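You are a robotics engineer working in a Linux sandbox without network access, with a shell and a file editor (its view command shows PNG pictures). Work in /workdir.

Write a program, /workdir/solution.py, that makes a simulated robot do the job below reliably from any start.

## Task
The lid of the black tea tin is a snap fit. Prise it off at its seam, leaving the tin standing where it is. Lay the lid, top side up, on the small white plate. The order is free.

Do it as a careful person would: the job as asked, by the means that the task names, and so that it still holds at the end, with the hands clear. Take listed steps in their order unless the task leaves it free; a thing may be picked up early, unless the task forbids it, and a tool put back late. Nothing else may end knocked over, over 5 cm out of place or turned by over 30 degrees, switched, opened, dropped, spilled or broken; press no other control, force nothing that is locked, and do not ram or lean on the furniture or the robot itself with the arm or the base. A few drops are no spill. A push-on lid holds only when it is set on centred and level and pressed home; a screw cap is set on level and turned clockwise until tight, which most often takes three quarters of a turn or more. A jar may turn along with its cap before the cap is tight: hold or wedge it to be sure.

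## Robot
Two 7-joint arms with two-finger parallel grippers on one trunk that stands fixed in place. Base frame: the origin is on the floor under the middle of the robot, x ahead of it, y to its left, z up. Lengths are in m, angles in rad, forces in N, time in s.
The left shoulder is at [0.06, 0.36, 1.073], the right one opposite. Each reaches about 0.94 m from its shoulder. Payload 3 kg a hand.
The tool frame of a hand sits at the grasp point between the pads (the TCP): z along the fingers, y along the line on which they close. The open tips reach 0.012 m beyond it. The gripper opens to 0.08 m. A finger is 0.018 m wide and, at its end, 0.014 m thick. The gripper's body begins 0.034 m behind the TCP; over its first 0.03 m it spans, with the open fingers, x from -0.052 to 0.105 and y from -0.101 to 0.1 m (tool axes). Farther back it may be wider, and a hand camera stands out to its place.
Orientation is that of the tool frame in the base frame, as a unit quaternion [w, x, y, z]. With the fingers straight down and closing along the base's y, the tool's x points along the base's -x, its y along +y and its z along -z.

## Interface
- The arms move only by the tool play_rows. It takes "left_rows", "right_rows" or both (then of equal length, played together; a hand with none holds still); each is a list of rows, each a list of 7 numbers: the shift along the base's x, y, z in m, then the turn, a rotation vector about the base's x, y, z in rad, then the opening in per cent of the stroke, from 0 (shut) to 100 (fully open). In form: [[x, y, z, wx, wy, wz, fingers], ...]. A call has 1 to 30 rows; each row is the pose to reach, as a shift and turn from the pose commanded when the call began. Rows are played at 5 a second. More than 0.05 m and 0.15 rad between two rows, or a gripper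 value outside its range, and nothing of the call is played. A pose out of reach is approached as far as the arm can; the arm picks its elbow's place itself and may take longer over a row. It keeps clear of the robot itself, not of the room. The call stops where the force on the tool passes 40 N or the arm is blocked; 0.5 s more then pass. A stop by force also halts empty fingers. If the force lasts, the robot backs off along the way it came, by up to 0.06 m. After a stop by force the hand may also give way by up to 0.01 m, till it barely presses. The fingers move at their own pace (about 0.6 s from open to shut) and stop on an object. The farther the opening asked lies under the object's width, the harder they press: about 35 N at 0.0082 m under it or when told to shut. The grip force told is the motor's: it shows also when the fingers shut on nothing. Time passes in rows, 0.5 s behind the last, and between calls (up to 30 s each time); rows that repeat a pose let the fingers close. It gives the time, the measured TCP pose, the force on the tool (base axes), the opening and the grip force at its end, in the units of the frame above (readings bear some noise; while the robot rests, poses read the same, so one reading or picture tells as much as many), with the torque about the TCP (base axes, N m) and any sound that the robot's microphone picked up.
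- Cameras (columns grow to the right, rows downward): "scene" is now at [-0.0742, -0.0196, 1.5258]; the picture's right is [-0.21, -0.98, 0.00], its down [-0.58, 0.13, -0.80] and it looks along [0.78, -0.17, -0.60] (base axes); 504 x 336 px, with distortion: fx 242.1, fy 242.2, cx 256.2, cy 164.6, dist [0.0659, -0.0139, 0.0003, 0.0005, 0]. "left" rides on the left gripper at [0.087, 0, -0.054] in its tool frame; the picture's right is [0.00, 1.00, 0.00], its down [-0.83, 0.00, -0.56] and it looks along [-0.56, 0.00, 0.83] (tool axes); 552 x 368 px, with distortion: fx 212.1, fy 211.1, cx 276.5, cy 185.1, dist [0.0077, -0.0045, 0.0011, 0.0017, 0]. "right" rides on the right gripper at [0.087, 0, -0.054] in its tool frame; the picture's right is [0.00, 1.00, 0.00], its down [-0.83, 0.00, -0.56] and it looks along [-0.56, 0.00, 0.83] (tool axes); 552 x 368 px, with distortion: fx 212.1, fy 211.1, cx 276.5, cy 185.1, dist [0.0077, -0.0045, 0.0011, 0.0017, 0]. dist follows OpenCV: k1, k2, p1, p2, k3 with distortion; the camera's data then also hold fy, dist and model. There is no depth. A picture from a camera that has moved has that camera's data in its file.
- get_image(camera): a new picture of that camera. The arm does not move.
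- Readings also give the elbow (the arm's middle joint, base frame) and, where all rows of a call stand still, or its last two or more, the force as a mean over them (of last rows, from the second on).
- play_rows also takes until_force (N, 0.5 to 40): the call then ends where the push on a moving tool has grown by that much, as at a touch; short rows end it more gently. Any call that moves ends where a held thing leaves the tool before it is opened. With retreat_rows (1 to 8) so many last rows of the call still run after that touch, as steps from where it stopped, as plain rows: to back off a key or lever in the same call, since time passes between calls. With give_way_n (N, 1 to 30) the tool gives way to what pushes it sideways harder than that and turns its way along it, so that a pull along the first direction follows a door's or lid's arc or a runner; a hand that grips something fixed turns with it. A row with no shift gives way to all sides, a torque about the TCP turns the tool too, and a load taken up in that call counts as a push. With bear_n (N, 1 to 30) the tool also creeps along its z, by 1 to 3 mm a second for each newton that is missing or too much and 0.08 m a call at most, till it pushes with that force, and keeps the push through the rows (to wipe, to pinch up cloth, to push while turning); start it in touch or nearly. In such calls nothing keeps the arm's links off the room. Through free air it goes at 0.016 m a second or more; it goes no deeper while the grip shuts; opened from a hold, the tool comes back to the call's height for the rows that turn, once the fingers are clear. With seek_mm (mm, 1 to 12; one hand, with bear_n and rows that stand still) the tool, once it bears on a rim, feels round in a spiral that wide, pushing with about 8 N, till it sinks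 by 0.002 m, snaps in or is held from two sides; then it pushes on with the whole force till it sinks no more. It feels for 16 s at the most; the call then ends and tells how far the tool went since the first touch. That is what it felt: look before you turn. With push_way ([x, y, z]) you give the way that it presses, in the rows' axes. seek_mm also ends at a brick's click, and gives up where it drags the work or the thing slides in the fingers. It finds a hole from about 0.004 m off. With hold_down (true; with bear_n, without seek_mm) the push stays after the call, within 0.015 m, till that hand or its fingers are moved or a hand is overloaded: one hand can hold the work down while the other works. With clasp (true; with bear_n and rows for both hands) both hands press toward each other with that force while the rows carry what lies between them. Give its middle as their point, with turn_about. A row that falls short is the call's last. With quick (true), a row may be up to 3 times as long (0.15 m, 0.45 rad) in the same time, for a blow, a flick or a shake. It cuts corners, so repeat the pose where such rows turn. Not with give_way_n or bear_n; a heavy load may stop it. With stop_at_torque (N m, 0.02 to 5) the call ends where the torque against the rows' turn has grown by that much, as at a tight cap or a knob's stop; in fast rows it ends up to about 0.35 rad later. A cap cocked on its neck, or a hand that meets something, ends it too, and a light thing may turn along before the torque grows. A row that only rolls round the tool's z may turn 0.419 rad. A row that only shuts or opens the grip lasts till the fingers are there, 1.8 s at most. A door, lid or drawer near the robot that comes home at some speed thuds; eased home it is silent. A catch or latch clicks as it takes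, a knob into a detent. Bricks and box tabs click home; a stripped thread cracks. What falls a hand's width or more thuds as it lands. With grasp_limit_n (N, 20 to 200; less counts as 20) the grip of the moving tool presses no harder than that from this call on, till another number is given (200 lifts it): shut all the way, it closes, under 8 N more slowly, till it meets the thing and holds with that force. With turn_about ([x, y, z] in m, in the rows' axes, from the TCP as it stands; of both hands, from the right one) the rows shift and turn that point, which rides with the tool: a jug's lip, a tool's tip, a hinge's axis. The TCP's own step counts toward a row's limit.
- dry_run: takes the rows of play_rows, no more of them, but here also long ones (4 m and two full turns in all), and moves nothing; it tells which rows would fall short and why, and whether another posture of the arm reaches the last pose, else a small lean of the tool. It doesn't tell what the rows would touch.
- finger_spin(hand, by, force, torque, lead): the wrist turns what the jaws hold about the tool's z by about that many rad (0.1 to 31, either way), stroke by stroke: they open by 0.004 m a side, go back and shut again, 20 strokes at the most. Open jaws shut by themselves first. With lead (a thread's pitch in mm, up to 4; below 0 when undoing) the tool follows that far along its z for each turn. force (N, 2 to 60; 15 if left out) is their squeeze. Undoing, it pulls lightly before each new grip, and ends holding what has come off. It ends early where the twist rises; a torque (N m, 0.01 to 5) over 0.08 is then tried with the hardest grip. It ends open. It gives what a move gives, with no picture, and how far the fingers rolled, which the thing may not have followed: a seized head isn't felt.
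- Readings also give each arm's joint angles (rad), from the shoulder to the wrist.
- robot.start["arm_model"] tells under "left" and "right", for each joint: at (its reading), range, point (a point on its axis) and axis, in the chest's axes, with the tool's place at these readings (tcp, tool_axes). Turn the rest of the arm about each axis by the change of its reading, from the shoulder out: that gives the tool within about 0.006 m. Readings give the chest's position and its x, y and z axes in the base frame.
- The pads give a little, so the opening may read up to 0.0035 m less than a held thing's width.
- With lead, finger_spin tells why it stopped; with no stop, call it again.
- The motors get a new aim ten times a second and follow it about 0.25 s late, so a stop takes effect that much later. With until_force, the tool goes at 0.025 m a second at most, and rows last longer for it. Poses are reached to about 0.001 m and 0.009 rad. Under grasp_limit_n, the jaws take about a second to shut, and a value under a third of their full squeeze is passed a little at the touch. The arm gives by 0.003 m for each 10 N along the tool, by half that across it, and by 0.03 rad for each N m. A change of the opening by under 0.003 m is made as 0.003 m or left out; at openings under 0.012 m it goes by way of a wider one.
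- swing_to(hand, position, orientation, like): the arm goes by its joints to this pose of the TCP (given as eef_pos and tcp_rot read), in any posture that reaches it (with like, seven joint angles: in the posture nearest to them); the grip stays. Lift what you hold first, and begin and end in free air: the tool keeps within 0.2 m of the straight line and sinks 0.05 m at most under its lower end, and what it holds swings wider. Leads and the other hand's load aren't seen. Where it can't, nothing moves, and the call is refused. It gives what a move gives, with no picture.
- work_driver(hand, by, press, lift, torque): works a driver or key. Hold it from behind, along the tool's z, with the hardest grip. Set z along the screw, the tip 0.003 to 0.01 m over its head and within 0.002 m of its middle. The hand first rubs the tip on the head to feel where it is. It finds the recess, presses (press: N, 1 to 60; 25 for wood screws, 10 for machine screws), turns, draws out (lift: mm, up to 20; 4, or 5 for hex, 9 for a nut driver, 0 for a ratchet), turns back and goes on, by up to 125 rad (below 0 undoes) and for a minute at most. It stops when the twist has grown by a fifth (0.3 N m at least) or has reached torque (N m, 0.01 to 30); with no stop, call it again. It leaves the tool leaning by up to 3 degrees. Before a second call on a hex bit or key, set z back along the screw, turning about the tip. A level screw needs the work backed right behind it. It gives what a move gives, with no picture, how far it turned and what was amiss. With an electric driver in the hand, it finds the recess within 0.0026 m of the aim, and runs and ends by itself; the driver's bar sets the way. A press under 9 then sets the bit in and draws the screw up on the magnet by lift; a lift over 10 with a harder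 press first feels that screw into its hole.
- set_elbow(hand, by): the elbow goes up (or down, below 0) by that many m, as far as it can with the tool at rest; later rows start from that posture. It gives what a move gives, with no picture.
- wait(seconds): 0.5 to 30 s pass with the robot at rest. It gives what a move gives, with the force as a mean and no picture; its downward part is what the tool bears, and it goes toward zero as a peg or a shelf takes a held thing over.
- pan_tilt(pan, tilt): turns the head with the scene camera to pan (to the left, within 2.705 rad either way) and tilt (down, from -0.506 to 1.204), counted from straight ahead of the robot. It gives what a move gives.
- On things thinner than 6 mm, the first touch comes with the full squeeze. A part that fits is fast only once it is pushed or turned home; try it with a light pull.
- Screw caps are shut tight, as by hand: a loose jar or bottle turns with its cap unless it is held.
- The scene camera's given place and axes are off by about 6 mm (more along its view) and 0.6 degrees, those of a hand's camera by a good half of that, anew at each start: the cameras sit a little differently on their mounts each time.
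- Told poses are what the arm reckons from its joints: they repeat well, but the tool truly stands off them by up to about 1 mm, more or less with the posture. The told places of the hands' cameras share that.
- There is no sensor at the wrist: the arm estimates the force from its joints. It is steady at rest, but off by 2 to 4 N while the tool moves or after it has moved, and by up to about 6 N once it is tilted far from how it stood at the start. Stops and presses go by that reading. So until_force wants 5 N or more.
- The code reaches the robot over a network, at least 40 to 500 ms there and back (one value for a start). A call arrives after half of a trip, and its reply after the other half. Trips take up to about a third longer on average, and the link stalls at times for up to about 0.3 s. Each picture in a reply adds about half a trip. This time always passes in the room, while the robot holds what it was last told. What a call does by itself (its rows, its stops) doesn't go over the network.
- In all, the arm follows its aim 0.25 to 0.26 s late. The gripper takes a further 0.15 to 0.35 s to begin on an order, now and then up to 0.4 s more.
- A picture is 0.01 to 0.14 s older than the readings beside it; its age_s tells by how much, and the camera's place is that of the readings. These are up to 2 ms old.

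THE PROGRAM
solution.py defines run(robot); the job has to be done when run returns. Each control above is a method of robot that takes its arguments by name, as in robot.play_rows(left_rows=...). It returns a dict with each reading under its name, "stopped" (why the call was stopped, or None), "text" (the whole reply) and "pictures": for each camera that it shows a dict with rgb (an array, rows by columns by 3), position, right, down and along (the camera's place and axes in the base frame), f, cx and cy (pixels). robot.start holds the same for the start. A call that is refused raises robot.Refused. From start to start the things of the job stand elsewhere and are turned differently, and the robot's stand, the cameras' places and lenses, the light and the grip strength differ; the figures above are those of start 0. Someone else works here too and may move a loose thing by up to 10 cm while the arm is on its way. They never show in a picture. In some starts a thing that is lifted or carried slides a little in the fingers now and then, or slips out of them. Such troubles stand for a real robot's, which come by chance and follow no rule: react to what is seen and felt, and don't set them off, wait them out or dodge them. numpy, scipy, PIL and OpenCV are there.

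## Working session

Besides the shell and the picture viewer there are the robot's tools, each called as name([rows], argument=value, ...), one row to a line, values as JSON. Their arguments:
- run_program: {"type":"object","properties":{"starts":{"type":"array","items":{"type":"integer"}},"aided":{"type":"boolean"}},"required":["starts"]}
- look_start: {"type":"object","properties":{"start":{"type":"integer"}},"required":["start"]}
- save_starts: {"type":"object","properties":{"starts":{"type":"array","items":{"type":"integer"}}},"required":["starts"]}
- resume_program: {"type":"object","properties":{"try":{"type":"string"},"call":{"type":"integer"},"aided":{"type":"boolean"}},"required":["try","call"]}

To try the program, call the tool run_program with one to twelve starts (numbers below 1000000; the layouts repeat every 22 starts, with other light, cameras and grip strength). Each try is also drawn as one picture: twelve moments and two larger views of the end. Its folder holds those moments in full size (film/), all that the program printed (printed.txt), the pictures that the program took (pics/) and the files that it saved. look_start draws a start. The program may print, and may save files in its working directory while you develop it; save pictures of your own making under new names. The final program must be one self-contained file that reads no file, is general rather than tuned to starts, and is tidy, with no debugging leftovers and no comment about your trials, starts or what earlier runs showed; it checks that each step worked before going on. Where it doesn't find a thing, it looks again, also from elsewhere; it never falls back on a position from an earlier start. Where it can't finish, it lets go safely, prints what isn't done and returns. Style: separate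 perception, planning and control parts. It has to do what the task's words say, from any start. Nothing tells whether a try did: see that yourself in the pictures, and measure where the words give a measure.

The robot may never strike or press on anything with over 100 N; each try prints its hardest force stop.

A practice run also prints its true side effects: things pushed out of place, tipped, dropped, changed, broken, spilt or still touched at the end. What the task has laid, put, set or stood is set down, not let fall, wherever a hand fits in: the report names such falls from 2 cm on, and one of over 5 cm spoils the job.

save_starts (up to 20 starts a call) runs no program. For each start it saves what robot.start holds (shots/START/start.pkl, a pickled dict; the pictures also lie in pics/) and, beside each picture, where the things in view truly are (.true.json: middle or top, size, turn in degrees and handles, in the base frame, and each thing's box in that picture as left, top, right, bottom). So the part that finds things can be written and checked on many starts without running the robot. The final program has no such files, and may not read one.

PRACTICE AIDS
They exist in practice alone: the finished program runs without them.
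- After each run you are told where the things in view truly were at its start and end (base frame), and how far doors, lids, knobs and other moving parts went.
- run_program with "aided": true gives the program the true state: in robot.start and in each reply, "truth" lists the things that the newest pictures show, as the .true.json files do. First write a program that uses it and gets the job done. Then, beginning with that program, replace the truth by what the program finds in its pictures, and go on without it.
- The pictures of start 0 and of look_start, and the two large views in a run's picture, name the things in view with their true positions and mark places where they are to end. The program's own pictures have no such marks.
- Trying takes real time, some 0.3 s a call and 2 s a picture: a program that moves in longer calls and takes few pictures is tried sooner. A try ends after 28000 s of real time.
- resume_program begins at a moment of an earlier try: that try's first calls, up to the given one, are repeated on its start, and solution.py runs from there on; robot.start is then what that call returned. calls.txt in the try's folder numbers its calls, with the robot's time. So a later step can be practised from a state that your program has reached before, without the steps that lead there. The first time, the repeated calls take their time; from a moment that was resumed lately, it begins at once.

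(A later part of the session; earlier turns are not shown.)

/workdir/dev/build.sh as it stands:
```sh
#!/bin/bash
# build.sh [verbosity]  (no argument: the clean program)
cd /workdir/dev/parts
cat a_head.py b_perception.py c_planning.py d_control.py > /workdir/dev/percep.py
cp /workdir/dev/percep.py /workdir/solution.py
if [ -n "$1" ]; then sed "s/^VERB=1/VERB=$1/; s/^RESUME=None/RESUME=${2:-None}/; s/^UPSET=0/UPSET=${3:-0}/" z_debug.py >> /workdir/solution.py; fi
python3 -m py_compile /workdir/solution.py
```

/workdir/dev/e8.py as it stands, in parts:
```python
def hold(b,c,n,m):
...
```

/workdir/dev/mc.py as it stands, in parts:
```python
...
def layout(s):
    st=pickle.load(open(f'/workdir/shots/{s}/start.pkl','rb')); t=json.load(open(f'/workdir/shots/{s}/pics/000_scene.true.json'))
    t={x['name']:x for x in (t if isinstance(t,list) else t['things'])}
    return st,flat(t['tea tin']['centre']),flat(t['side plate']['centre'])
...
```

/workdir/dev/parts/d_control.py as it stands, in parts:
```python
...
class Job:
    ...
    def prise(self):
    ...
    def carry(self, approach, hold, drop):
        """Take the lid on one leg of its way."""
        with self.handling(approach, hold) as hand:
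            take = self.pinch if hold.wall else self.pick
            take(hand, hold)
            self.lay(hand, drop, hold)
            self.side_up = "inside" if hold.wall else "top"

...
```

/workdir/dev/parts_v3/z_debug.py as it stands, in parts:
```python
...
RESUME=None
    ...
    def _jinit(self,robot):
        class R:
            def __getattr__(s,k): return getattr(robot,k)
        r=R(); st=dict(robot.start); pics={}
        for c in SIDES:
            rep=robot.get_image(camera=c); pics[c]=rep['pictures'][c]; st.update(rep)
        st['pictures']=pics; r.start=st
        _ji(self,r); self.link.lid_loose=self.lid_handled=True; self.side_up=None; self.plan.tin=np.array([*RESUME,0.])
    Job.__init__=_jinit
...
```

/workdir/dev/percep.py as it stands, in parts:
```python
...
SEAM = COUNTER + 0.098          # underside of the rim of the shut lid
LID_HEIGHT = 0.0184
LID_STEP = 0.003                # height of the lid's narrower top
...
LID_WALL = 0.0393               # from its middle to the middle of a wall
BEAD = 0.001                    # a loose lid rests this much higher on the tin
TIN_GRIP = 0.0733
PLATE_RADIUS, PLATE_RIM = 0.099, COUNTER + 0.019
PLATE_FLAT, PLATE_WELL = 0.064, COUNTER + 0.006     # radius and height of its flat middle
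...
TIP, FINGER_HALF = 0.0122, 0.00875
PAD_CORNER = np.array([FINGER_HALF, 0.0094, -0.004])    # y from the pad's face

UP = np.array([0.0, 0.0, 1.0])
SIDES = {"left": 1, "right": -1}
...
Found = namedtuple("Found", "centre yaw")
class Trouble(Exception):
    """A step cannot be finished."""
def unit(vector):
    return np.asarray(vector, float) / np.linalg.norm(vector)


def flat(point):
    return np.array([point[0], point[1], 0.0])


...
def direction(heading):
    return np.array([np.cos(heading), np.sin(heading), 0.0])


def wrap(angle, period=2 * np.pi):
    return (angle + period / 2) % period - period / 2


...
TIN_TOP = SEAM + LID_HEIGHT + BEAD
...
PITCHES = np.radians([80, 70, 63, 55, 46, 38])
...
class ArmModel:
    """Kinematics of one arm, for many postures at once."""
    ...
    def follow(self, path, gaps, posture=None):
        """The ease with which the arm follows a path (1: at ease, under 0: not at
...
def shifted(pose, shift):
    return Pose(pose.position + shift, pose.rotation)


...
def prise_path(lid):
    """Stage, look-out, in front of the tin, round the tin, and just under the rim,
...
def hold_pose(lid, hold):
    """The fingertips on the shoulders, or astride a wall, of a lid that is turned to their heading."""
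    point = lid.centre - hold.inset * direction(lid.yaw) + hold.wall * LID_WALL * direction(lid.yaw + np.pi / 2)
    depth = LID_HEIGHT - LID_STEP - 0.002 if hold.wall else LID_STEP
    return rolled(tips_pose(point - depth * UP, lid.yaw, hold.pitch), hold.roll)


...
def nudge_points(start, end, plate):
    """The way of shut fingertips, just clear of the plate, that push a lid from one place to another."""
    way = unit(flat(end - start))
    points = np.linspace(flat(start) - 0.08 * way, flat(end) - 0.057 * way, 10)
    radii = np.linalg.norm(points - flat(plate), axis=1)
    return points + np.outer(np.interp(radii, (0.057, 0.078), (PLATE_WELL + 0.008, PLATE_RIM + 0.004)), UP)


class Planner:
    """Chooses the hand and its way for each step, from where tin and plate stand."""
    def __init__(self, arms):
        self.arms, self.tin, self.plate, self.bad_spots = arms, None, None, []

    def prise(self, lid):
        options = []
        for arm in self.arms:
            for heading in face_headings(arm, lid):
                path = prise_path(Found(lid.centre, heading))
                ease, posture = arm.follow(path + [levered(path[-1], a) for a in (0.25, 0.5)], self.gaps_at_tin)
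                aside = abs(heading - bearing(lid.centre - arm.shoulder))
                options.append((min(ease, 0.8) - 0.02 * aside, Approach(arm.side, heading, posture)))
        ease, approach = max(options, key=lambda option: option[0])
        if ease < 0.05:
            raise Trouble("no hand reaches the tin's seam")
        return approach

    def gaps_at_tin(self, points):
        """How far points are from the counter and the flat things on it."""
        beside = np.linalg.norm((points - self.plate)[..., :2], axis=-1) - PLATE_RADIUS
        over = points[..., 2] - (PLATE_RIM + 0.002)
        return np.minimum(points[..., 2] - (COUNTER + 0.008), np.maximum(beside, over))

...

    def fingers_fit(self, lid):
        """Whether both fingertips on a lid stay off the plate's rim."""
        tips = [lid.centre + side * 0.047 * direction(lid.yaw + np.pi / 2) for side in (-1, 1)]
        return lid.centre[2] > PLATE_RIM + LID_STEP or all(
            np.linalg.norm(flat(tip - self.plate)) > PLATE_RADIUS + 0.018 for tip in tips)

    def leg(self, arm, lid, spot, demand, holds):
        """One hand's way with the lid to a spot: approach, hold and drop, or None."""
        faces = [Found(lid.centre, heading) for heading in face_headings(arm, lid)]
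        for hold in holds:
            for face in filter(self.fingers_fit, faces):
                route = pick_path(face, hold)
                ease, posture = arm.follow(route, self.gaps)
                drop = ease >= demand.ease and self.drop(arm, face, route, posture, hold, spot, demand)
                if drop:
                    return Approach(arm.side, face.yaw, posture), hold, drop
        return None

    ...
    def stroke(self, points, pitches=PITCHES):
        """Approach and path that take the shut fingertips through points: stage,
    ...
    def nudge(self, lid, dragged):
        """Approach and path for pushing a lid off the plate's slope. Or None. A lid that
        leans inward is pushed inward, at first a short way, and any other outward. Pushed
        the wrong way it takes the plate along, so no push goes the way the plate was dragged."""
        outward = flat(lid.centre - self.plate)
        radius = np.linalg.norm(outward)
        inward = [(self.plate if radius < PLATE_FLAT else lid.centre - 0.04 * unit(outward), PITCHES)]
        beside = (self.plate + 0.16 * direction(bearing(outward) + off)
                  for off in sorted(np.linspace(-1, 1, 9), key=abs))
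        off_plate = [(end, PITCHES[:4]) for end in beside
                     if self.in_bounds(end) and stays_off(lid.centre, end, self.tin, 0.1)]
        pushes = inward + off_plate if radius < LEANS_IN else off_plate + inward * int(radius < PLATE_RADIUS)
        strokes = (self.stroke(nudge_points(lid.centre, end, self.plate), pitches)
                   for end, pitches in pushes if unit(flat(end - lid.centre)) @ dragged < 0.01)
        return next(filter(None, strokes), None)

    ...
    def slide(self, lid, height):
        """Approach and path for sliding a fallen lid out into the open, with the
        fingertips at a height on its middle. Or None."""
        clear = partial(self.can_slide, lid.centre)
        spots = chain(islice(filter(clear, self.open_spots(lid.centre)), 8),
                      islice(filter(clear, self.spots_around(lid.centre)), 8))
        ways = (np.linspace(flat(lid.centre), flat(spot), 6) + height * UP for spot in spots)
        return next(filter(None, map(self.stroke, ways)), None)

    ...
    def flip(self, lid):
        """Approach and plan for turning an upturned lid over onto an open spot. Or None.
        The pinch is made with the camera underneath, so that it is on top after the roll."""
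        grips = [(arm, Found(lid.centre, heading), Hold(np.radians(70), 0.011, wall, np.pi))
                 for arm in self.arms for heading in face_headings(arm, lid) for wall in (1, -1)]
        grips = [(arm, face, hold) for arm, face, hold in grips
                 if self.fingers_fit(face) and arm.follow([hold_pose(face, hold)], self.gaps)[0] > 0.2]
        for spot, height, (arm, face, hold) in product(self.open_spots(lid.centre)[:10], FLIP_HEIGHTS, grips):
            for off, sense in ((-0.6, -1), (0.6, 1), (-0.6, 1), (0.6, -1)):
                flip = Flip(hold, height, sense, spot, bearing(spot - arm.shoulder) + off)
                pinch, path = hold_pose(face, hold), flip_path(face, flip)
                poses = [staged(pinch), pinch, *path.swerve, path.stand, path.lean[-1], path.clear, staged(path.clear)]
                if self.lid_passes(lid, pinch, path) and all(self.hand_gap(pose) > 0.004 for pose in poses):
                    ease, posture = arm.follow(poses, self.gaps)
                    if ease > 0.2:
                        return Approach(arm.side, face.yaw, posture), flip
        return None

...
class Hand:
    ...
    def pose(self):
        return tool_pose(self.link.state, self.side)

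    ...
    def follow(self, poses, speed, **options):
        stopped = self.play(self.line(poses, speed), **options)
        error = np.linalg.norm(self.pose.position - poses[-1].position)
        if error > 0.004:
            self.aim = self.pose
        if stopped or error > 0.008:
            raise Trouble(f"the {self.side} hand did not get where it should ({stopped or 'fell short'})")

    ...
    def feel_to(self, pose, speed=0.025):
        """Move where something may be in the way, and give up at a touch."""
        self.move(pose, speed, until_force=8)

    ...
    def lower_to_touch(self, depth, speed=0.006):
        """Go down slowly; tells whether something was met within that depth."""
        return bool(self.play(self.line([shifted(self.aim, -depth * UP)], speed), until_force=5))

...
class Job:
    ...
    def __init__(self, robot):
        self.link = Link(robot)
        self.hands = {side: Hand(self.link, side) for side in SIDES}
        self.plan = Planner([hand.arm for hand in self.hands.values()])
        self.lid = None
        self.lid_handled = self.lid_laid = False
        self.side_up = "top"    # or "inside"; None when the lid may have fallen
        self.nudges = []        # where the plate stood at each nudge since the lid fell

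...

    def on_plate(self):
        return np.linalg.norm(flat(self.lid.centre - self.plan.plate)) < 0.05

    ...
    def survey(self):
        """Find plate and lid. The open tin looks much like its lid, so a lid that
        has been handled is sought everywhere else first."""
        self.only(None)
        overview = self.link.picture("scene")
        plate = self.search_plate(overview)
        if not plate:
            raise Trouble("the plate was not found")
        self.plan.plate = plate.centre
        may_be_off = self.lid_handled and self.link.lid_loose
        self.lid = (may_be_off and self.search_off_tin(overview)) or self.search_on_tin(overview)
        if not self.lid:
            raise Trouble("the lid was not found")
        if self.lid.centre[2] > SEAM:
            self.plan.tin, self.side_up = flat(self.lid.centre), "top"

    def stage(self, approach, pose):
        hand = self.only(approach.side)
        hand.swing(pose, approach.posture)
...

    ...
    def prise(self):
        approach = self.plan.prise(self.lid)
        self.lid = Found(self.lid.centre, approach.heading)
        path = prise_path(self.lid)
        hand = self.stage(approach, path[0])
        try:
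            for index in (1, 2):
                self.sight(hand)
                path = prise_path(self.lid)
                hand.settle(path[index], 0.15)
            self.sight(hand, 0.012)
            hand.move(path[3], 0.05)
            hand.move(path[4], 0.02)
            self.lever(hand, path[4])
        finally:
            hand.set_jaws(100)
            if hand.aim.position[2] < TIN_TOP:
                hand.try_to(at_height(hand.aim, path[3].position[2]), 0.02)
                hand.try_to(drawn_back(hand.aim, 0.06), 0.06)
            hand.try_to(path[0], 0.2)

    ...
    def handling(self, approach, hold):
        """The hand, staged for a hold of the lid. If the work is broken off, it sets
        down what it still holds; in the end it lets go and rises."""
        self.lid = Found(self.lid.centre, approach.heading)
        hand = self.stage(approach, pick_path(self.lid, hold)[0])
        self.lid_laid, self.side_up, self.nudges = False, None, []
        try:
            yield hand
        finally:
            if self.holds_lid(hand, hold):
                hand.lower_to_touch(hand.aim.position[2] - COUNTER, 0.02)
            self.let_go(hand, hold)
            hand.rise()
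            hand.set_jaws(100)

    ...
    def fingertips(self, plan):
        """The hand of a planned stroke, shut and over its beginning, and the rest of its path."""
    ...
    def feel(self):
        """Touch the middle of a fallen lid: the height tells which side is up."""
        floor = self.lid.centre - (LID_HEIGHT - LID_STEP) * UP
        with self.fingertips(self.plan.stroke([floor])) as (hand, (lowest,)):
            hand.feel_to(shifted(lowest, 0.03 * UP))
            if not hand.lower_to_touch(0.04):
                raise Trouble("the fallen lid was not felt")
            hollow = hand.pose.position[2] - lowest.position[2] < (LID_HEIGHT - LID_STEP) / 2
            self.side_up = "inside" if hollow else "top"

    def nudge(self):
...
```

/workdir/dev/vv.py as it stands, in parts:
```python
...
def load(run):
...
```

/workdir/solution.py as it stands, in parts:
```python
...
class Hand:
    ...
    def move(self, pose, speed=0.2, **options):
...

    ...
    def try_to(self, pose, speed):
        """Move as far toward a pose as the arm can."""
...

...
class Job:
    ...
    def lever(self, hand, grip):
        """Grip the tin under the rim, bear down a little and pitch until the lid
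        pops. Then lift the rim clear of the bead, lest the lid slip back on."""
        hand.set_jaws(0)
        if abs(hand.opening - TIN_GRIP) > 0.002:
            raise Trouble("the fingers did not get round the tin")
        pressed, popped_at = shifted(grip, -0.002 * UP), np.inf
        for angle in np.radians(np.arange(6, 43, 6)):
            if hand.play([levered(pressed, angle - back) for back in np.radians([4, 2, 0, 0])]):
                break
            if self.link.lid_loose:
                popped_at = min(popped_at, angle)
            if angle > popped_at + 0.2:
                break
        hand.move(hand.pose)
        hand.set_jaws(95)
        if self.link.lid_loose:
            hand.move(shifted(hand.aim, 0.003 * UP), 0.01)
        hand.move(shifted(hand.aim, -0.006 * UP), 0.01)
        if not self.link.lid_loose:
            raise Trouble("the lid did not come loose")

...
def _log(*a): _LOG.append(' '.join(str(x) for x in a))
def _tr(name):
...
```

```bash
cd /workdir; python3 - <<'E'
def sub(p,pairs):
    s=open(p).read()
    for a,b in pairs:
        assert s.count(a)==1,(p,a,s.count(a))
        s=s.replace(a,b)
    open(p,'w').write(s)
sub('dev/parts/a_head.py',[
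("BEAD = 0.001                    # a loose lid rests this much higher on the tin\n",
 "BEAD = 0.001                    # a loose lid rests this much higher on the tin\nCOCKED = 0.004                  # and over this much more with one wall caught on its brim\n"),
("PAD_CORNER = np.array([FINGER_HALF, 0.0094, -0.004])    # y from the pad's face\n",
 "PAD_CORNER = np.array([FINGER_HALF, 0.0094, -0.004])    # y from the pad's face\nPALM_EDGE = np.array([(-0.045, y, -0.034) for y in (-0.08, -0.04, 0, 0.04, 0.08)])\n"),
])
sub('dev/parts/c_planning.py',[
('''    """The way of shut fingertips, just clear of the plate, that push a lid from one place to another."""
    way = unit(flat(end - start))
    points = np.linspace(flat(start) - 0.08 * way, flat(end) - 0.057 * way, 10)
    radii = np.linalg.norm(points - flat(plate), axis=1)
    return points + np.outer(np.interp(radii, (0.057, 0.078), (PLATE_WELL + 0.008, PLATE_RIM + 0.004)), UP)
''','''    """The way of shut fingertips that push a lid from one place to another. Inward
    they keep just clear of the plate; outward they meet the lid's raised edge."""
    way = unit(flat(end - start))
    if np.linalg.norm(flat(end - plate)) > PLATE_RADIUS:
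        return np.linspace(flat(start) - 0.068 * way, flat(end) - 0.05 * way, 10) + (PLATE_RIM + 0.01) * UP
    points = np.linspace(flat(start) - 0.08 * way, flat(end) - 0.057 * way, 10)
    radii = np.linalg.norm(points - flat(plate), axis=1)
    return points + np.outer(np.interp(radii, (0.057, 0.078), (PLATE_WELL + 0.008, PLATE_RIM + 0.004)), UP)
'''),
("off_plate = [(end, PITCHES[:4]) for","off_plate = [(end, PITCHES[:-1]) for"),
("        self.arms, self.tin, self.plate, self.bad_spots = arms, None, None, []\n",
 "        self.arms, self.bad_spots = arms, []\n        self.tin = self.plate = self.prise_heading = None\n"),
('''            raise Trouble("no hand reaches the tin's seam")
''','''            raise Trouble("no hand reaches the tin's seam")
        self.prise_heading = approach.heading
'''),
('''    def fingers_fit(self, lid):
        """Whether both fingertips on a lid stay off the plate's rim."""
        tips = [lid.centre + side * 0.047 * direction(lid.yaw + np.pi / 2) for side in (-1, 1)]
        return lid.centre[2] > PLATE_RIM + LID_STEP or all(
            np.linalg.norm(flat(tip - self.plate)) > PLATE_RADIUS + 0.018 for tip in tips)
''','''    def hand_fits(self, lid, hold):
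        """Whether the hand can take a hold. On a cocked lid, both fingertips must stand
        equally high. On the counter, they and the palm must stay off the plate's rim."""
        if lid.centre[2] > TIN_TOP + COCKED:
            return abs(wrap(lid.yaw - self.prise_heading, np.pi)) < np.pi / 4
        tool = hold_pose(lid, hold)
        tips = [lid.centre + side * 0.047 * direction(lid.yaw + np.pi / 2) for side in (-1, 1)]
        return lid.centre[2] > PLATE_RIM + LID_STEP or (
            all(np.linalg.norm(flat(tip - self.plate)) > PLATE_RADIUS + 0.018 for tip in tips)
            and self.gaps_at_tin(tool.position + PALM_EDGE @ tool.rotation.T).min() > 0.001)
'''),
('''        for hold in holds:
            for face in filter(self.fingers_fit, faces):
                route''','''        for hold, face in product(holds, faces):
            if self.hand_fits(face, hold):
                route'''),
("if self.fingers_fit(face) and arm","if self.hand_fits(face, hold) and arm"),
('''        """Approach and path for sliding a fallen lid out into the open, with the
        fingertips at a height on its middle. Or None."""''','''        """Approach and path for drawing a fallen lid out into the open, with the
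        fingertips at a height on it, a little ahead of its middle. Or None."""'''),
('''        ways = (np.linspace(flat(lid.centre), flat(spot), 6) + height * UP for spot in spots)
''','''        ways = (np.linspace(flat(lid.centre), flat(spot), 6) + 0.012 * unit(flat(spot - lid.centre)) + height * UP
                for spot in spots)
'''),
])
sub('dev/parts/d_control.py',[
('''        self.side_up = "top"    # or "inside"; None when the lid may have fallen
''','''        self.side_up = "top"    # or "inside"; None when the lid has to be felt
        self.cocked_by = 0.0    # how much too high its middle was felt on the tin
'''),
('''        if self.lid.centre[2] > SEAM:
            self.plan.tin, self.side_up = flat(self.lid.centre), "top"
''','''        if self.on_tin():
            self.plan.tin = flat(self.lid.centre)
            if self.cocked_by:
                self.lid = Found(self.lid.centre + self.cocked_by * UP, self.plan.prise_heading)
'''),
('''    def on_plate(self):
''','''    def on_tin(self):
        return self.lid.centre[2] > SEAM

    def on_plate(self):
'''),
('''        self.lid = Found(self.lid.centre, approach.heading)
        path = prise_path(self.lid)
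        hand = self.stage(approach, path[0])
''','''        self.lid, self.side_up, self.cocked_by = Found(self.lid.centre, approach.heading), "top", 0.0
        path = prise_path(self.lid)
        hand = self.stage(approach, path[0])
'''),
("self.lid_laid, self.side_up, self.nudges = False, None, []","self.lid_laid, self.side_up, self.cocked_by, self.nudges = False, None, 0.0, []"),
('''        """Touch the middle of a fallen lid: the height tells which side is up."""
        floor = self.lid.centre - (LID_HEIGHT - LID_STEP) * UP
        with self.fingertips(self.plan.stroke([floor])) as (hand, (lowest,)):
            hand.feel_to(shifted(lowest, 0.03 * UP))
            if not hand.lower_to_touch(0.04):
                raise Trouble("the fallen lid was not felt")
            hollow = hand.pose.position[2] - lowest.position[2] < (LID_HEIGHT - LID_STEP) / 2
            self.side_up = "inside" if hollow else "top"
''','''        """Touch the lid's middle. Its height tells whether the lid sits cocked on
        the tin or, where it has fallen, which side is up."""
        depth = 0 if self.on_tin() else LID_HEIGHT - LID_STEP
        with self.fingertips(self.plan.stroke([self.lid.centre - depth * UP])) as (hand, (lowest,)):
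            hand.feel_to(shifted(lowest, 0.03 * UP))
            if not hand.lower_to_touch(0.04):
                raise Trouble("the lid was not felt where it was seen")
            height = hand.pose.position[2] - lowest.position[2]
            if self.on_tin():
                self.side_up, self.cocked_by = "top", height if height > COCKED else 0.0
            else:
                self.side_up = "top" if height > depth / 2 else "inside"
'''),
('''                raise Trouble("the fallen lid was not felt")
            hand.follow([shifted(pose, -0.0025 * UP) for pose in path], 0.04)''','''                raise Trouble("the lid was not felt where it was seen")
            hand.follow([shifted(pose, -0.004 * UP) for pose in path], 0.025, until_force=20)'''),
])
sub('dev/parts/z_debug.py',[("self.plan.tin=np.array([*RESUME,0.])","self.plan.tin=np.array([*RESUME[:2],0.])\n        if len(RESUME)>2: self.plan.prise_heading=np.radians(RESUME[2]); self.lid_handled=False; self.side_up='top'")])
E
dev/build.sh 2 "(0.738,-0.021,-70)"; awk 'length>120' dev/percep.py; grep -n "fingers_fit" dev/percep.py dev/*.py | head -3
```

```text
(no output)
```

resume_program(try="060_start47", call=34, aided=true)

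```text
start 47: the program ran to its end; ended at 567 s after 240 calls; force stops 0; side effects: none; picture: runs/067_start47/film.png
truly, at the start (base frame, m): tea tin middle [0.737, -0.021, 0.946], turned 20.0 degrees; lid middle [0.737, -0.021, 0.997], turned 20.0 degrees; side plate middle [0.969, 0.244, 0.9], turned -52.0 degrees; table spoon middle [0.802, -0.226, 0.895], turned -90.0 degrees; gas range oven dial middle [0.555, 0.447, 0.803], turned to 0.0 degrees (shut 0.0, open 260.0)
truly, at the end (base frame, m): tea tin middle [0.739, -0.025, 0.946], turned 21.0 degrees; lid middle [0.968, 0.243, 0.905], turned -7.0 degrees; side plate middle [0.969, 0.244, 0.9], turned -52.0 degrees
truly, parts that move: gas range oven dial turns from 0 (shut) to 260 (open) degrees: 0 at the start, 0 to 0 on the way, 0 at the end; pot cabinet drawer slides from 0 (shut) to 390 (open) mm: 0 at the start, 0 to 0 on the way, 0 at the end
troubles 2
```

```bash
cd /workdir; cut -c1-150 runs/067*/log.txt | head -90
```

```text
  #1 PLATE swing_to sid(969 244 890-910 y-52 t0) lid(739 -24 987-1022 y20 t13)
  #4 v0 find side plate camz 1.27: err -2.6 -1.8
  #7 v1 find lid camz 1.27: err 1.2 0.8 yaw 0.9
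#7 stage carry left heading 21 pitch 46 side_up top t79 lid(739 -24 987-1022 y20 t13)
  #10 v2 find lid camz 1.29: err 1.8 1.7 yaw -0.8
  #12 v3 find lid camz 1.16: err 0.5 0.7 yaw 0.5
  #14 v4 find lid camz 1.12: err 0.3 1.2 yaw -1.2
  #21 jaws 92 left o73.8 g1 z1.0203 ez0.0 ey-0.5>-0.8 Fz1.2 lid(740 -27 986-1023 y20 t13)
  #22 jaws 100 left o79.8 g0 z1.0199 ez-0.4 ey-0.8>-0.6 Fz-0.6 lid(740 -27 986-1023 y20 t13)
  #24 v5 find lid camz 1.12: err -0.7 2.3 yaw -1.2
  #31 jaws 92 left o74.0 g0 z1.0206 ez0.3 ey0.0>-0.1 Fz-1.7 lid(741 -30 986-1023 y21 t13)
  #32 jaws 100 left o80.0 g0 z1.0206 ez0.3 ey-0.1>-0.0 Fz-1.8 lid(741 -30 986-1023 y21 t13)
  #34 v6 find lid camz 1.12: err -0.7 2.1 yaw -1.4
  #41 jaws 92 left o74.2 g0 z1.0207 ez0.4 ey0.4>-0.0 Fz0.0 lid(741 -31 986-1023 y21 t14)
  #42 jaws 100 left o80.0 g0 z1.0207 ez0.4 ey-0.0>-0.0 Fz-0.1 lid(741 -30 986-1022 y21 t13)
  #43 !! Trouble ('the fingers did not get round the lid',)
  #43 jaws 100 left o80.0 g0 z1.0299 ez0.6 ey0.1>0.1 Fz-2.6 lid(741 -30 986-1022 y21 t13)
  #45 jaws 100 left o80.0 g0 z1.2006 ez0.6 ey0.1>0.1 Fz-1.7 lid(741 -30 986-1022 y21 t13)
  #49 v7 find side plate camz 1.27: err -3.1 -1.9
  #55 v8 find lid camz 1.27: none
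  #67 v9 find lid camz 1.27: none
  #76 v10 find lid camz 1.27: err -2.5 -0.2 yaw 0.9
#76 stage feel left heading -30 pitch 80 side_up None t211 lid(741 -30 986-1022 y21 t13)
  #79 jaws 0 left o0.0 g24 z1.2000 ez0.0 ey0.1>-0.3 Fz-0.9 lid(741 -30 986-1022 y21 t13)
  #82 t233 play_rows ['stopped in row 24 (left hand): the force on the tool changed by as much as was asked; the commanded pose now l'] lid(741 -30 98
  #82 touch True tipz 1.0149 F [1.5 0.1 1.7] lid(741 -30 986-1022 y21 t13)
  #85 jaws 100 left o80.0 g0 z1.1997 ez-0.3 ey-0.4>-0.3 Fz-2.1 lid(741 -30 986-1022 y21 t13)
  #89 v11 find side plate camz 1.27: err -2.4 -1.7
  #95 v12 find lid camz 1.27: none
  #107 v13 find lid camz 1.27: none
  #116 v14 find lid camz 1.27: err -3.0 -0.2 yaw 0.5
#116 stage carry left heading -70 pitch 46 side_up top t313 lid(741 -30 986-1022 y21 t13)
  #119 v15 find lid camz 1.29: err 0.3 1.9 yaw -0.5
  #121 v16 find lid camz 1.17: err -0.3 -0.8 yaw 0.2
  #123 v17 find lid camz 1.13: err 0.3 -0.2 yaw -0.1
  #130 jaws 92 left o76.9 g18 z1.0274 ez-0.3 ey0.2>0.5 Fz-3.4 lid(741 -30 986-1023 y21 t13)
  #131 jaws 100 left o80.0 g0 z1.0274 ez-0.3 ey0.5>0.5 Fz-3.4 lid(741 -30 986-1022 y21 t13)
  #133 jaws 92 left o77.0 g19 z1.0264 ez1.2 ey0.5>0.5 Fz1.6 lid(741 -30 986-1022 y21 t13)
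  #134 jaws 0 left o76.7 g31 z1.0264 ez1.2 ey0.5>0.3 Fz1.7 lid(741 -30 986-1022 y21 t13)
  #138 t359 play_rows ['stopped in row 17 (left hand): the force on the tool changed by as much as was asked; the commanded pose now l'] lid(721 149 8
  #138 touch True tipz 0.9059 F [-0.4  1.9 -1.1] lid(721 149 890-908 y21 t0)
  #139 jaws 100 left o80.0 g0 z0.9208 ez0.0 ey0.0>0.0 Fz-1.6 lid(721 149 890-908 y21 t0)
  #140 jaws 100 left o80.0 g0 z0.9363 ez-0.5 ey-0.4>-0.4 Fz-3.0 lid(721 149 890-908 y21 t0)
  #142 jaws 100 left o80.0 g0 z1.1995 ez-0.5 ey-0.4>-0.4 Fz-2.0 lid(721 149 890-908 y21 t0)
  #146 v18 find side plate camz 1.27: err -2.1 -1.8
  #148 v19 find lid camz 1.27: err -4.5 -1.5 yaw -0.4
#148 stage carry left heading 21 pitch 46 side_up top t377 lid(721 149 890-908 y21 t0)
  #150 v20 find lid camz 1.29: err 0.7 1.0 yaw 0.4
  #152 v21 find lid camz 1.06: err 0.2 -0.3 yaw -0.0
  #154 v22 find lid camz 1.02: err 0.3 -0.5 yaw -0.1
  #161 jaws 92 left o76.9 g18 z0.9215 ez0.2 ey0.0>0.0 Fz-1.0 lid(721 148 890-908 y21 t0)
  #162 jaws 100 left o80.0 g0 z0.9215 ez0.2 ey0.0>0.0 Fz-1.0 lid(721 148 890-908 y21 t0)
  #164 jaws 92 left o76.9 g18 z0.9196 ez0.8 ey-0.0>0.3 Fz2.1 lid(721 148 890-908 y21 t0)
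  #165 jaws 0 left o76.7 g31 z0.9196 ez0.8 ey0.3>0.3 Fz2.2 lid(721 148 890-908 y21 t0)
  #167 t413 play_rows ['stopped in row 18 (left hand): the held thing left the tool; the commanded pose is now the measured one'] lid(872 207 888-942 
  #167 !! Trouble ('the left hand did not get where it should (stopped in row 18 (left hand): the held thing left the tool; the commanded pose is now 
  #168 jaws 100 left o79.4 g0 z0.9539 ez0.2 ey0.0>0.1 Fz-1.1 lid(872 207 888-942 y2 t21)
  #170 jaws 100 left o79.4 g0 z1.2000 ez0.0 ey-0.2>-0.2 Fz-2.9 lid(872 207 888-942 y2 t21)
  #174 v23 find side plate camz 1.27: err -4.7 -1.5
  #176 v24 find lid camz 1.27: err 12.0 -2.0 yaw -1.6
  #176 v25 find lid camz 1.27: err 7.7 -1.7 yaw -1.6
#176 stage nudge left heading -8 pitch 55 side_up None t429 lid(872 207 888-942 y2 t21)
  #178 jaws 0 left o0.0 g25 z1.1998 ez-0.2 ey0.6>0.3 Fz-3.6 lid(872 207 888-942 y2 t21)
  #184 jaws 100 left o79.4 g0 z1.1999 ez-0.1 ey-0.2>-0.2 Fz-1.1 lid(829 202 890-908 y-6 t0)
  #188 v26 find side plate camz 1.27: err -3.1 -1.9
  #190 v27 find lid camz 1.27: err -4.5 -2.1 yaw -0.6
#190 stage feel left heading -12 pitch 80 side_up None t467 lid(829 202 890-908 y-6 t0)
  #192 jaws 0 left o0.0 g25 z1.1999 ez-0.1 ey-0.4>-0.5 Fz-0.6 lid(829 202 890-908 y-6 t0)
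  #196 t487 play_rows ['stopped in row 17 (left hand): the force on the tool changed by as much as was asked; the commanded pose now l'] lid(829 202 8
  #196 touch True tipz 0.9078 F [ 1.  -1.6  1.6] lid(829 202 890-908 y-6 t0)
  #199 jaws 100 left o80.0 g0 z1.2002 ez0.2 ey-0.3>-0.3 Fz-0.5 lid(829 202 890-908 y-6 t0)
  #203 v28 find side plate camz 1.27: err -1.4 -1.8
  #205 v29 find lid camz 1.27: err -3.2 -2.0 yaw 0.2
#205 stage carry left heading -6 pitch 46 side_up top t504 lid(829 202 890-908 y-6 t0)
  #207 v30 find lid camz 1.29: err 1.4 1.6 yaw -0.9
  #209 v31 find lid camz 1.06: err 0.7 0.0 yaw 0.2
  #211 v32 find lid camz 1.02: err 0.2 -0.4 yaw -0.1
  #218 jaws 92 left o76.9 g18 z0.9212 ez-0.1 ey0.5>0.4 Fz-1.5 lid(829 202 890-908 y-6 t0)
  #219 jaws 100 left o80.0 g0 z0.9213 ez0.0 ey0.4>0.4 Fz-1.5 lid(829 202 890-908 y-6 t0)
  #221 jaws 92 left o76.9 g18 z0.9198 ez1.0 ey0.2>-0.0 Fz1.7 lid(829 202 890-908 y-6 t0)
  #222 jaws 0 left o76.7 g31 z0.9198 ez1.0 ey-0.0>-0.0 Fz1.7 lid(829 202 890-908 y-6 t0)
  #225 v33 find side plate camz 1.05: err -0.5 -0.3
  #227 t546 play_rows ['stopped in row 19 (left hand): the force on the tool changed by as much as was asked; the commanded pose now l'] lid(968 243 8
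  #227 touch True tipz 0.9113 F [ 0.   0.7 -2.2] lid(968 243 896-914 y-7 t0)
  #228 jaws 100 left o80.0 g0 z0.9261 ez0.0 ey0.0>0.0 Fz-2.5 lid(968 243 896-914 y-7 t0)
  #229 jaws 100 left o80.0 g0 z0.9420 ez-0.1 ey0.5>0.5 Fz-1.2 lid(968 243 896-914 y-7 t0)
  #231 jaws 100 left o80.0 g0 z1.1996 ez-0.4 ey0.7>0.7 Fz-2.0 lid(968 243 896-914 y-7 t0)
  #235 v34 find side plate camz 1.27: err -3.0 -1.9
  #237 v35 find lid camz 1.27: err -0.3 -1.9 yaw 0.1
  #237 v36 find lid camz 1.27: err -6.1 -1.6 yaw 0.1
```

```bash
cd /workdir; python3 - <<'E'
p='dev/parts/d_control.py'; s=open(p).read()
a='''            self.plan.tin = flat(self.lid.centre)
            if self.cocked_by:'''
assert a in s
s=s.replace(a,'''            self.plan.tin, self.side_up = flat(self.lid.centre), "top" if self.side_up else None
            if self.cocked_by:''')
open(p,'w').write(s)
E
dev/build.sh; cat > dev/t26.py <<'E'
import sys; sys.path.insert(0,'/workdir/dev')
from mc import *
def f(s):
    st,tin,plate=layout(s); t=json.load(open(f'/workdir/shots/{s}/pics/000_scene.true.json')); t={x['name']:x for x in (t if isinstance(t,list) else t['things'])}
    pl=Planner([ArmModel(st,x) for x in SIDES]); pl.tin,pl.plate=tin,plate
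    lid=Found(tin+TIN_TOP*UP,np.radians(t['lid']['yaw'])); ap=pl.prise(lid)
    t0=time.time(); n=pl.carry(lid); c=pl.carry(Found(lid.centre+.008*UP,ap.heading)); fe=pl.stroke([lid.centre])
    d=lambda l:None if not l else '%s h%.0f p%.0f %s'%(l[0].side,np.degrees(l[0].heading),np.degrees(l[1].pitch),'plate' if l[2].centre[2]>PLATE_RIM else 'relay')
    return s,'prise %s %.0f'%(ap.side,np.degrees(ap.heading)),d(n),d(c),bool(fe),'%.0fs'%(time.time()-t0)
with Pool(2) as p:
    for r in p.map(f,range(22),1): print(*r,sep=' | ')
E
OMP_NUM_THREADS=1 python3 dev/t26.py
```

```text
0 | prise left -64 | right h-64 p80 plate | right h-64 p80 plate | True | 2s
1 | prise right -2 | left h-2 p80 plate | left h-2 p80 plate | True | 1s
2 | prise left -57 | right h-57 p80 plate | right h-57 p80 plate | True | 2s
3 | prise left -70 | left h20 p46 plate | left h-70 p38 plate | True | 5s
4 | prise left 33 | left h-57 p80 plate | left h33 p55 plate | True | 1s
5 | prise right 45 | left h-45 p70 plate | right h45 p46 relay | True | 5s
6 | prise left -67 | left h-67 p38 plate | left h-67 p38 plate | True | 2s
7 | prise right -18 | right h-18 p80 plate | right h-18 p80 plate | True | 2s
8 | prise right 57 | left h-33 p38 plate | right h57 p55 relay | True | 1s
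9 | prise left -46 | left h44 p46 plate | left h-46 p38 plate | True | 12s
10 | prise right 54 | left h-36 p63 plate | right h54 p38 relay | True | 2s
11 | prise right 59 | left h-31 p70 plate | right h59 p46 plate | True | 2s
12 | prise left -54 | left h36 p38 plate | right h-54 p80 relay | True | 3s
13 | prise right -17 | right h-17 p55 plate | right h-17 p55 plate | True | 1s
14 | prise right 48 | left h-42 p63 plate | right h48 p38 plate | True | 2s
15 | prise right 47 | right h-43 p80 relay | right h47 p46 relay | True | 2s
16 | prise right 37 | right h37 p38 relay | right h37 p38 relay | True | 4s
17 | prise left -72 | right h18 p70 plate | right h-72 p70 plate | True | 2s
18 | prise right -3 | left h-3 p55 plate | left h-3 p55 plate | True | 1s
19 | prise right 50 | left h-40 p63 plate | right h50 p55 relay | True | 3s
20 | prise right -70 | right h20 p80 relay | right h-70 p55 relay | True | 1s
21 | prise right -8 | right h-8 p63 plate | right h-8 p63 plate | True | 5s
```

```bash
cd /workdir; dev/build.sh 2; python3 - <<'E'
s=open('solution.py').read()
a="            hand.move(shifted(hand.aim, 0.003 * UP), 0.01)\n"
assert a in s
s=s.replace(a,"            a0=hand.aim; hand.try_to(shifted(a0, 0.011 * UP), 0.01); hand.try_to(shifted(hand.aim, 0.004 * unit(flat(a0.rotation[:,2]))), 0.01); _log('cock',_tr('lid')); hand.try_to(shifted(hand.aim, -0.011 * UP), 0.01); _log('cock',_tr('lid'))\n")
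open('solution.py','w').write(s)
E
```

```text
(no output)
```

run_program(starts=[22,27,35,38], aided=true)

```text
start 22: the program ran to its end; ended at 1636 s after 780 calls; force stops 3, the hardest at 53 N; side effects: tea tin/cap on the floor; tea tin was pushed out of place; toast plate was pushed out of place; tea tin/cap was dropped, not set down; tea tin was dropped, not set down; picture: runs/068_start22/film.png
truly, at the start (base frame, m): tea tin middle [0.652, -0.298, 0.946], turned -154.0 degrees; lid middle [0.652, -0.298, 0.997], turned -154.0 degrees; side plate middle [0.728, 0.013, 0.9], turned 58.0 degrees; table spoon middle [0.64, -0.402, 0.895], turned -90.0 degrees
truly, at the end (base frame, m): tea tin middle [0.3, 0.199, 0.056], turned -153.0 degrees; lid middle [0.563, -0.273, 0.009], turned -148.0 degrees; side plate middle [0.675, 0.024, 0.9], turned 78.0 degrees
truly, parts that move: pot cabinet drawer slides from 0 (shut) to 390 (open) mm: 0 at the start, 0 to 0 on the way, 0 at the end; gas range oven dial turns from 0 (shut) to 260 (open) degrees: 0 at the start, 0 to 0 on the way, 0 at the end; gas range front right knob turns from 0 (shut) to 160 (open) degrees: 0 at the start, 0 to 0 on the way, 0 at the end
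Not done: the lid is not laid on the plate; the lid was not felt where it was seen.
troubles 16

start 27: the program ran to its end; ended at 376 s after 203 calls; force stops 0; side effects: none; picture: runs/068_start27/film.png
truly, at the start (base frame, m): tea tin middle [0.727, -0.117, 0.946], turned 135.0 degrees; lid middle [0.727, -0.117, 0.997], turned 135.0 degrees; side plate middle [0.789, 0.239, 0.9], turned -178.0 degrees; table spoon middle [0.706, -0.352, 0.895], turned -90.0 degrees; gas range oven dial middle [0.555, 0.447, 0.803], turned to 0.0 degrees (shut 0.0, open 260.0)
truly, at the end (base frame, m): tea tin middle [0.731, -0.113, 0.946], turned 134.0 degrees; lid middle [0.786, 0.24, 0.905], turned 170.0 degrees; side plate middle [0.789, 0.239, 0.9], turned -178.0 degrees
truly, parts that move: gas range oven dial turns from 0 (shut) to 260 (open) degrees: 0 at the start, 0 to 0 on the way, 0 at the end; pot cabinet drawer slides from 0 (shut) to 390 (open) mm: 0 at the start, 0 to 0 on the way, 0 at the end; gas range front right knob turns from 0 (shut) to 160 (open) degrees: 0 at the start, 0 to 0 on the way, 0 at the end
troubles 1

start 35: the program ran to its end; ended at 987 s after 526 calls; force stops 1, the hardest at 40 N; side effects: tea tin/cap is still touched; picture: runs/068_start35/film.png
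truly, at the start (base frame, m): tea tin middle [0.835, -0.183, 0.946], turned 73.0 degrees; lid middle [0.835, -0.183, 0.997], turned 73.0 degrees; side plate middle [0.803, 0.12, 0.9], turned 21.0 degrees
truly, at the end (base frame, m): tea tin middle [0.835, -0.181, 0.946], turned 73.0 degrees; lid middle [0.367, -0.521, 1.199], turned -93.0 degrees; side plate middle [0.803, 0.12, 0.9], turned 21.0 degrees
truly, parts that move: pot cabinet drawer slides from 0 (shut) to 390 (open) mm: 0 at the start, 0 to 0 on the way, 0 at the end; gas range oven dial turns from 0 (shut) to 260 (open) degrees: 0 at the start, 0 to 0 on the way, 0 at the end
Not done: the lid is not laid on the plate; the lid was not found.
troubles 7

start 38: the program ran to its end; ended at 649 s after 278 calls; force stops 1, the hardest at 42 N; side effects: tea tin/cap on the floor; tea tin/cap was dropped, not set down; picture: runs/068_start38/film.png
truly, at the start (base frame, m): tea tin middle [0.961, -0.273, 0.946], turned -53.0 degrees; lid middle [0.961, -0.273, 0.997], turned -53.0 degrees; side plate middle [0.845, 0.181, 0.9], turned 107.0 degrees
truly, at the end (base frame, m): tea tin middle [0.959, -0.273, 0.946], turned -53.0 degrees; side plate middle [0.845, 0.181, 0.9], turned 107.0 degrees
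truly, parts that move: pot cabinet drawer slides from 0 (shut) to 390 (open) mm: 0 at the start, 0 to 0 on the way, 0 at the end
Not done: the lid is not laid on the plate; the lid was not felt where it was seen.
troubles 7
```

```bash
cd /workdir; for d in runs/068*; do echo "== $d"; grep -E "cock|stage|!!|touch|heard|^end" $d/log.txt | cut -c1-130 | head -30; done
```

```text
== runs/068_start22
#8 stage prise left heading -64 pitch -0 side_up top t16 lid(652 -298 988-1006 y-154 t0)
  #19 t35 play_rows ['heard: pop'] lid(653 -298 988-1007 y-154 t1)
cock lid(654 -303 986-1024 y-154 t15)
cock lid(654 -303 986-1023 y-154 t14)
#38 stage carry right heading -64 pitch 80 side_up top t70 lid(654 -303 986-1023 y-154 t14)
  #60 !! Trouble ('the right hand did not get where it should (stopped in row 3 (right hand): the force on the tool passed its lim
#73 stage nudge right heading 20 pitch 80 side_up None t125 lid(564 -152 1176-1231 y92 t20)
#129 stage feel left heading 7 pitch 55 side_up None t240 lid(354 -520 1176-1230 y92 t20)
  #135 touch False tipz 0.9980 F [-1.6  0.9  3. ] lid(354 -520 1176-1230 y92 t20)
  #135 !! Trouble ('the lid was not felt where it was seen',)
#147 stage feel right heading 12 pitch 80 side_up None t285 lid(504 -281 1176-1230 y92 t20)
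  #151 !! Trouble ("the right hand did not get where it should (stopped in row 3 (right hand): the force on the tool changed by as
#191 stage feel right heading 10 pitch 80 side_up None t355 lid(486 -266 1152-1239 y97 t65)
  #194 !! Trouble ('the right hand did not get where it should (stopped in row 12 (right hand): the force on the tool passed its l
  #197 t372 play_rows ['heard: thud', 'stops so far: 2, the hardest at 50 N'] lid(585 -242 -1-56 y-136 t22)
#208 stage feel right heading 8 pitch 80 side_up None t392 lid(563 -273 0-18 y-148 t0)
  #211 !! Trouble ('the right hand did not get where it should (stopped in row 13 (right hand): the force on the tool passed its l
  #212 t405 play_rows ['heard: thud, thud, thud', 'stops so far: 3, the hardest at 53 N'] lid(563 -273 0-18 y-148 t0)
#240 stage feel left heading 7 pitch 55 side_up None t465 lid(563 -273 0-18 y-148 t0)
  #246 touch False tipz 0.9975 F [-1.1  4.   0.9] lid(563 -273 0-18 y-148 t0)
  #246 !! Trouble ('the lid was not felt where it was seen',)
#291 stage feel left heading 7 pitch 55 side_up None t580 lid(563 -273 0-18 y-148 t0)
  #300 touch False tipz 0.9975 F [-0.8  1.   0. ] lid(563 -273 0-18 y-148 t0)
  #300 !! Trouble ('the lid was not felt where it was seen',)
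#329 stage feel left heading 7 pitch 55 side_up None t663 lid(563 -273 0-18 y-148 t0)
  #336 touch False tipz 0.9974 F [-0.4  1.3  1.2] lid(563 -273 0-18 y-148 t0)
  #336 !! Trouble ('the lid was not felt where it was seen',)
#381 stage feel left heading 7 pitch 55 side_up None t776 lid(563 -273 0-18 y-148 t0)
  #387 touch False tipz 0.9976 F [-0.5  2.4  1.6] lid(563 -273 0-18 y-148 t0)
  #387 !! Trouble ('the lid was not felt where it was seen',)
== runs/068_start27
#8 stage prise right heading 44 pitch -0 side_up top t16 lid(727 -117 988-1006 y135 t0)
  #18 t31 play_rows ['heard: pop'] lid(727 -117 989-1008 y134 t0)
cock lid(731 -113 986-1024 y136 t15)
cock lid(731 -113 986-1024 y136 t15)
#37 stage carry left heading -44 pitch 70 side_up top t64 lid(731 -113 986-1024 y136 t15)
  #73 !! Trouble ('the fingers did not get round the lid',)
#102 stage feel right heading 20 pitch 80 side_up None t174 lid(736 -109 986-1023 y134 t13)
  #107 touch True tipz 1.0151 F [1.  0.  2.8] lid(736 -109 986-1022 y135 t13)
#137 stage carry right heading 44 pitch 46 side_up top t255 lid(736 -109 986-1022 y135 t13)
  #158 touch True tipz 0.9057 F [ 1.2 -2.3  0.8] lid(721 90 890-908 y158 t0)
#168 stage carry left heading -21 pitch 80 side_up top t314 lid(721 90 890-908 y158 t0)
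  #192 touch True tipz 0.9112 F [1.4 1.2 0.5] lid(786 240 896-914 y170 t0)
end lid(786 240 896-914 y170 t0) tea(731 -113 890-1003 y134 t0)
== runs/068_start35
#8 stage prise right heading -17 pitch -0 side_up top t18 lid(835 -183 988-1006 y73 t0)
  #20 t38 play_rows ['heard: pop'] lid(835 -183 989-1007 y75 t0)
cock lid(841 -184 986-1024 y74 t15)
cock lid(841 -184 986-1024 y74 t15)
#39 stage carry right heading -15 pitch 55 side_up top t75 lid(841 -184 986-1024 y74 t15)
  #54 !! Trouble ('the right hand did not get where it should (stopped in row 6 (right hand): the force on the tool passed its lim
  #129 !! Trouble ('the lid was not found',)
  #206 !! Trouble ('the lid was not found',)
  #279 !! Trouble ('the lid was not found',)
  #363 !! Trouble ('the lid was not found',)
  #444 !! Trouble ('the lid was not found',)
  #525 !! Trouble ('the lid was not found',)
end lid(367 -521 1156-1240 y-93 t62) tea(835 -181 890-1003 y73 t0)
== runs/068_start38
#8 stage prise right heading 38 pitch -0 side_up top t18 lid(961 -273 988-1006 y-53 t0)
  #20 t39 play_rows ['heard: pop'] lid(961 -274 989-1009 y-52 t1)
cock lid(966 -270 985-1025 y-52 t15)
cock lid(966 -270 985-1025 y-52 t15)
#39 stage carry right heading 35 pitch 38 side_up top t78 lid(966 -270 985-1025 y-52 t15)
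  #71 !! Trouble ('the right hand did not get where it should (stopped in row 3 (right hand): the force on the tool passed its lim
  #102 t193 play_rows ['heard: thud, thud, thud, thud', 'stops so far: 1, the hardest at 42 N'] lid(108 1811 -2-86 y-42 t90)
#104 stage feel right heading 6 pitch 46 side_up None t196 lid(111 1809 0-82 y-36 t90)
  #110 touch False tipz 0.9973 F [ 2.2 -1.1 -0.5] lid(111 1809 0-82 y-36 t90)
  #110 !! Trouble ('the lid was not felt where it was seen',)
#136 stage feel right heading 6 pitch 46 side_up None t281 lid(111 1809 0-82 y-36 t90)
  #142 touch False tipz 0.9971 F [ 0.7 -0.6 -0.8] lid(111 1809 0-82 y-36 t90)
  #142 !! Trouble ('the lid was not felt where it was seen',)
#168 stage feel right heading 5 pitch 46 side_up None t363 lid(111 1809 0-82 y-36 t90)
  #174 touch False tipz 0.9973 F [ 3.  -0.5 -0.7] lid(111 1809 0-82 y-36 t90)
  #174 !! Trouble ('the lid was not felt where it was seen',)
#200 stage feel right heading 6 pitch 46 side_up None t445 lid(111 1809 0-82 y-36 t90)
  #208 touch False tipz 0.9972 F [ 2.7 -0.4 -0.4] lid(111 1809 0-82 y-36 t90)
  #208 !! Trouble ('the lid was not felt where it was seen',)
#234 stage feel right heading 5 pitch 46 side_up None t530 lid(111 1809 0-82 y-36 t90)
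  #240 touch False tipz 0.9974 F [ 2.4 -1.9 -0.9] lid(111 1809 0-82 y-36 t90)
  #240 !! Trouble ('the lid was not felt where it was seen',)
#266 stage feel right heading 5 pitch 46 side_up None t612 lid(111 1809 0-82 y-36 t90)
  #274 touch False tipz 0.9976 F [1.6 1.4 0. ] lid(111 1809 0-82 y-36 t90)
  #274 !! Trouble ('the lid was not felt where it was seen',)
end lid(111 1809 0-82 y-36 t90) tea(959 -273 890-1003 y-53 t0)
```

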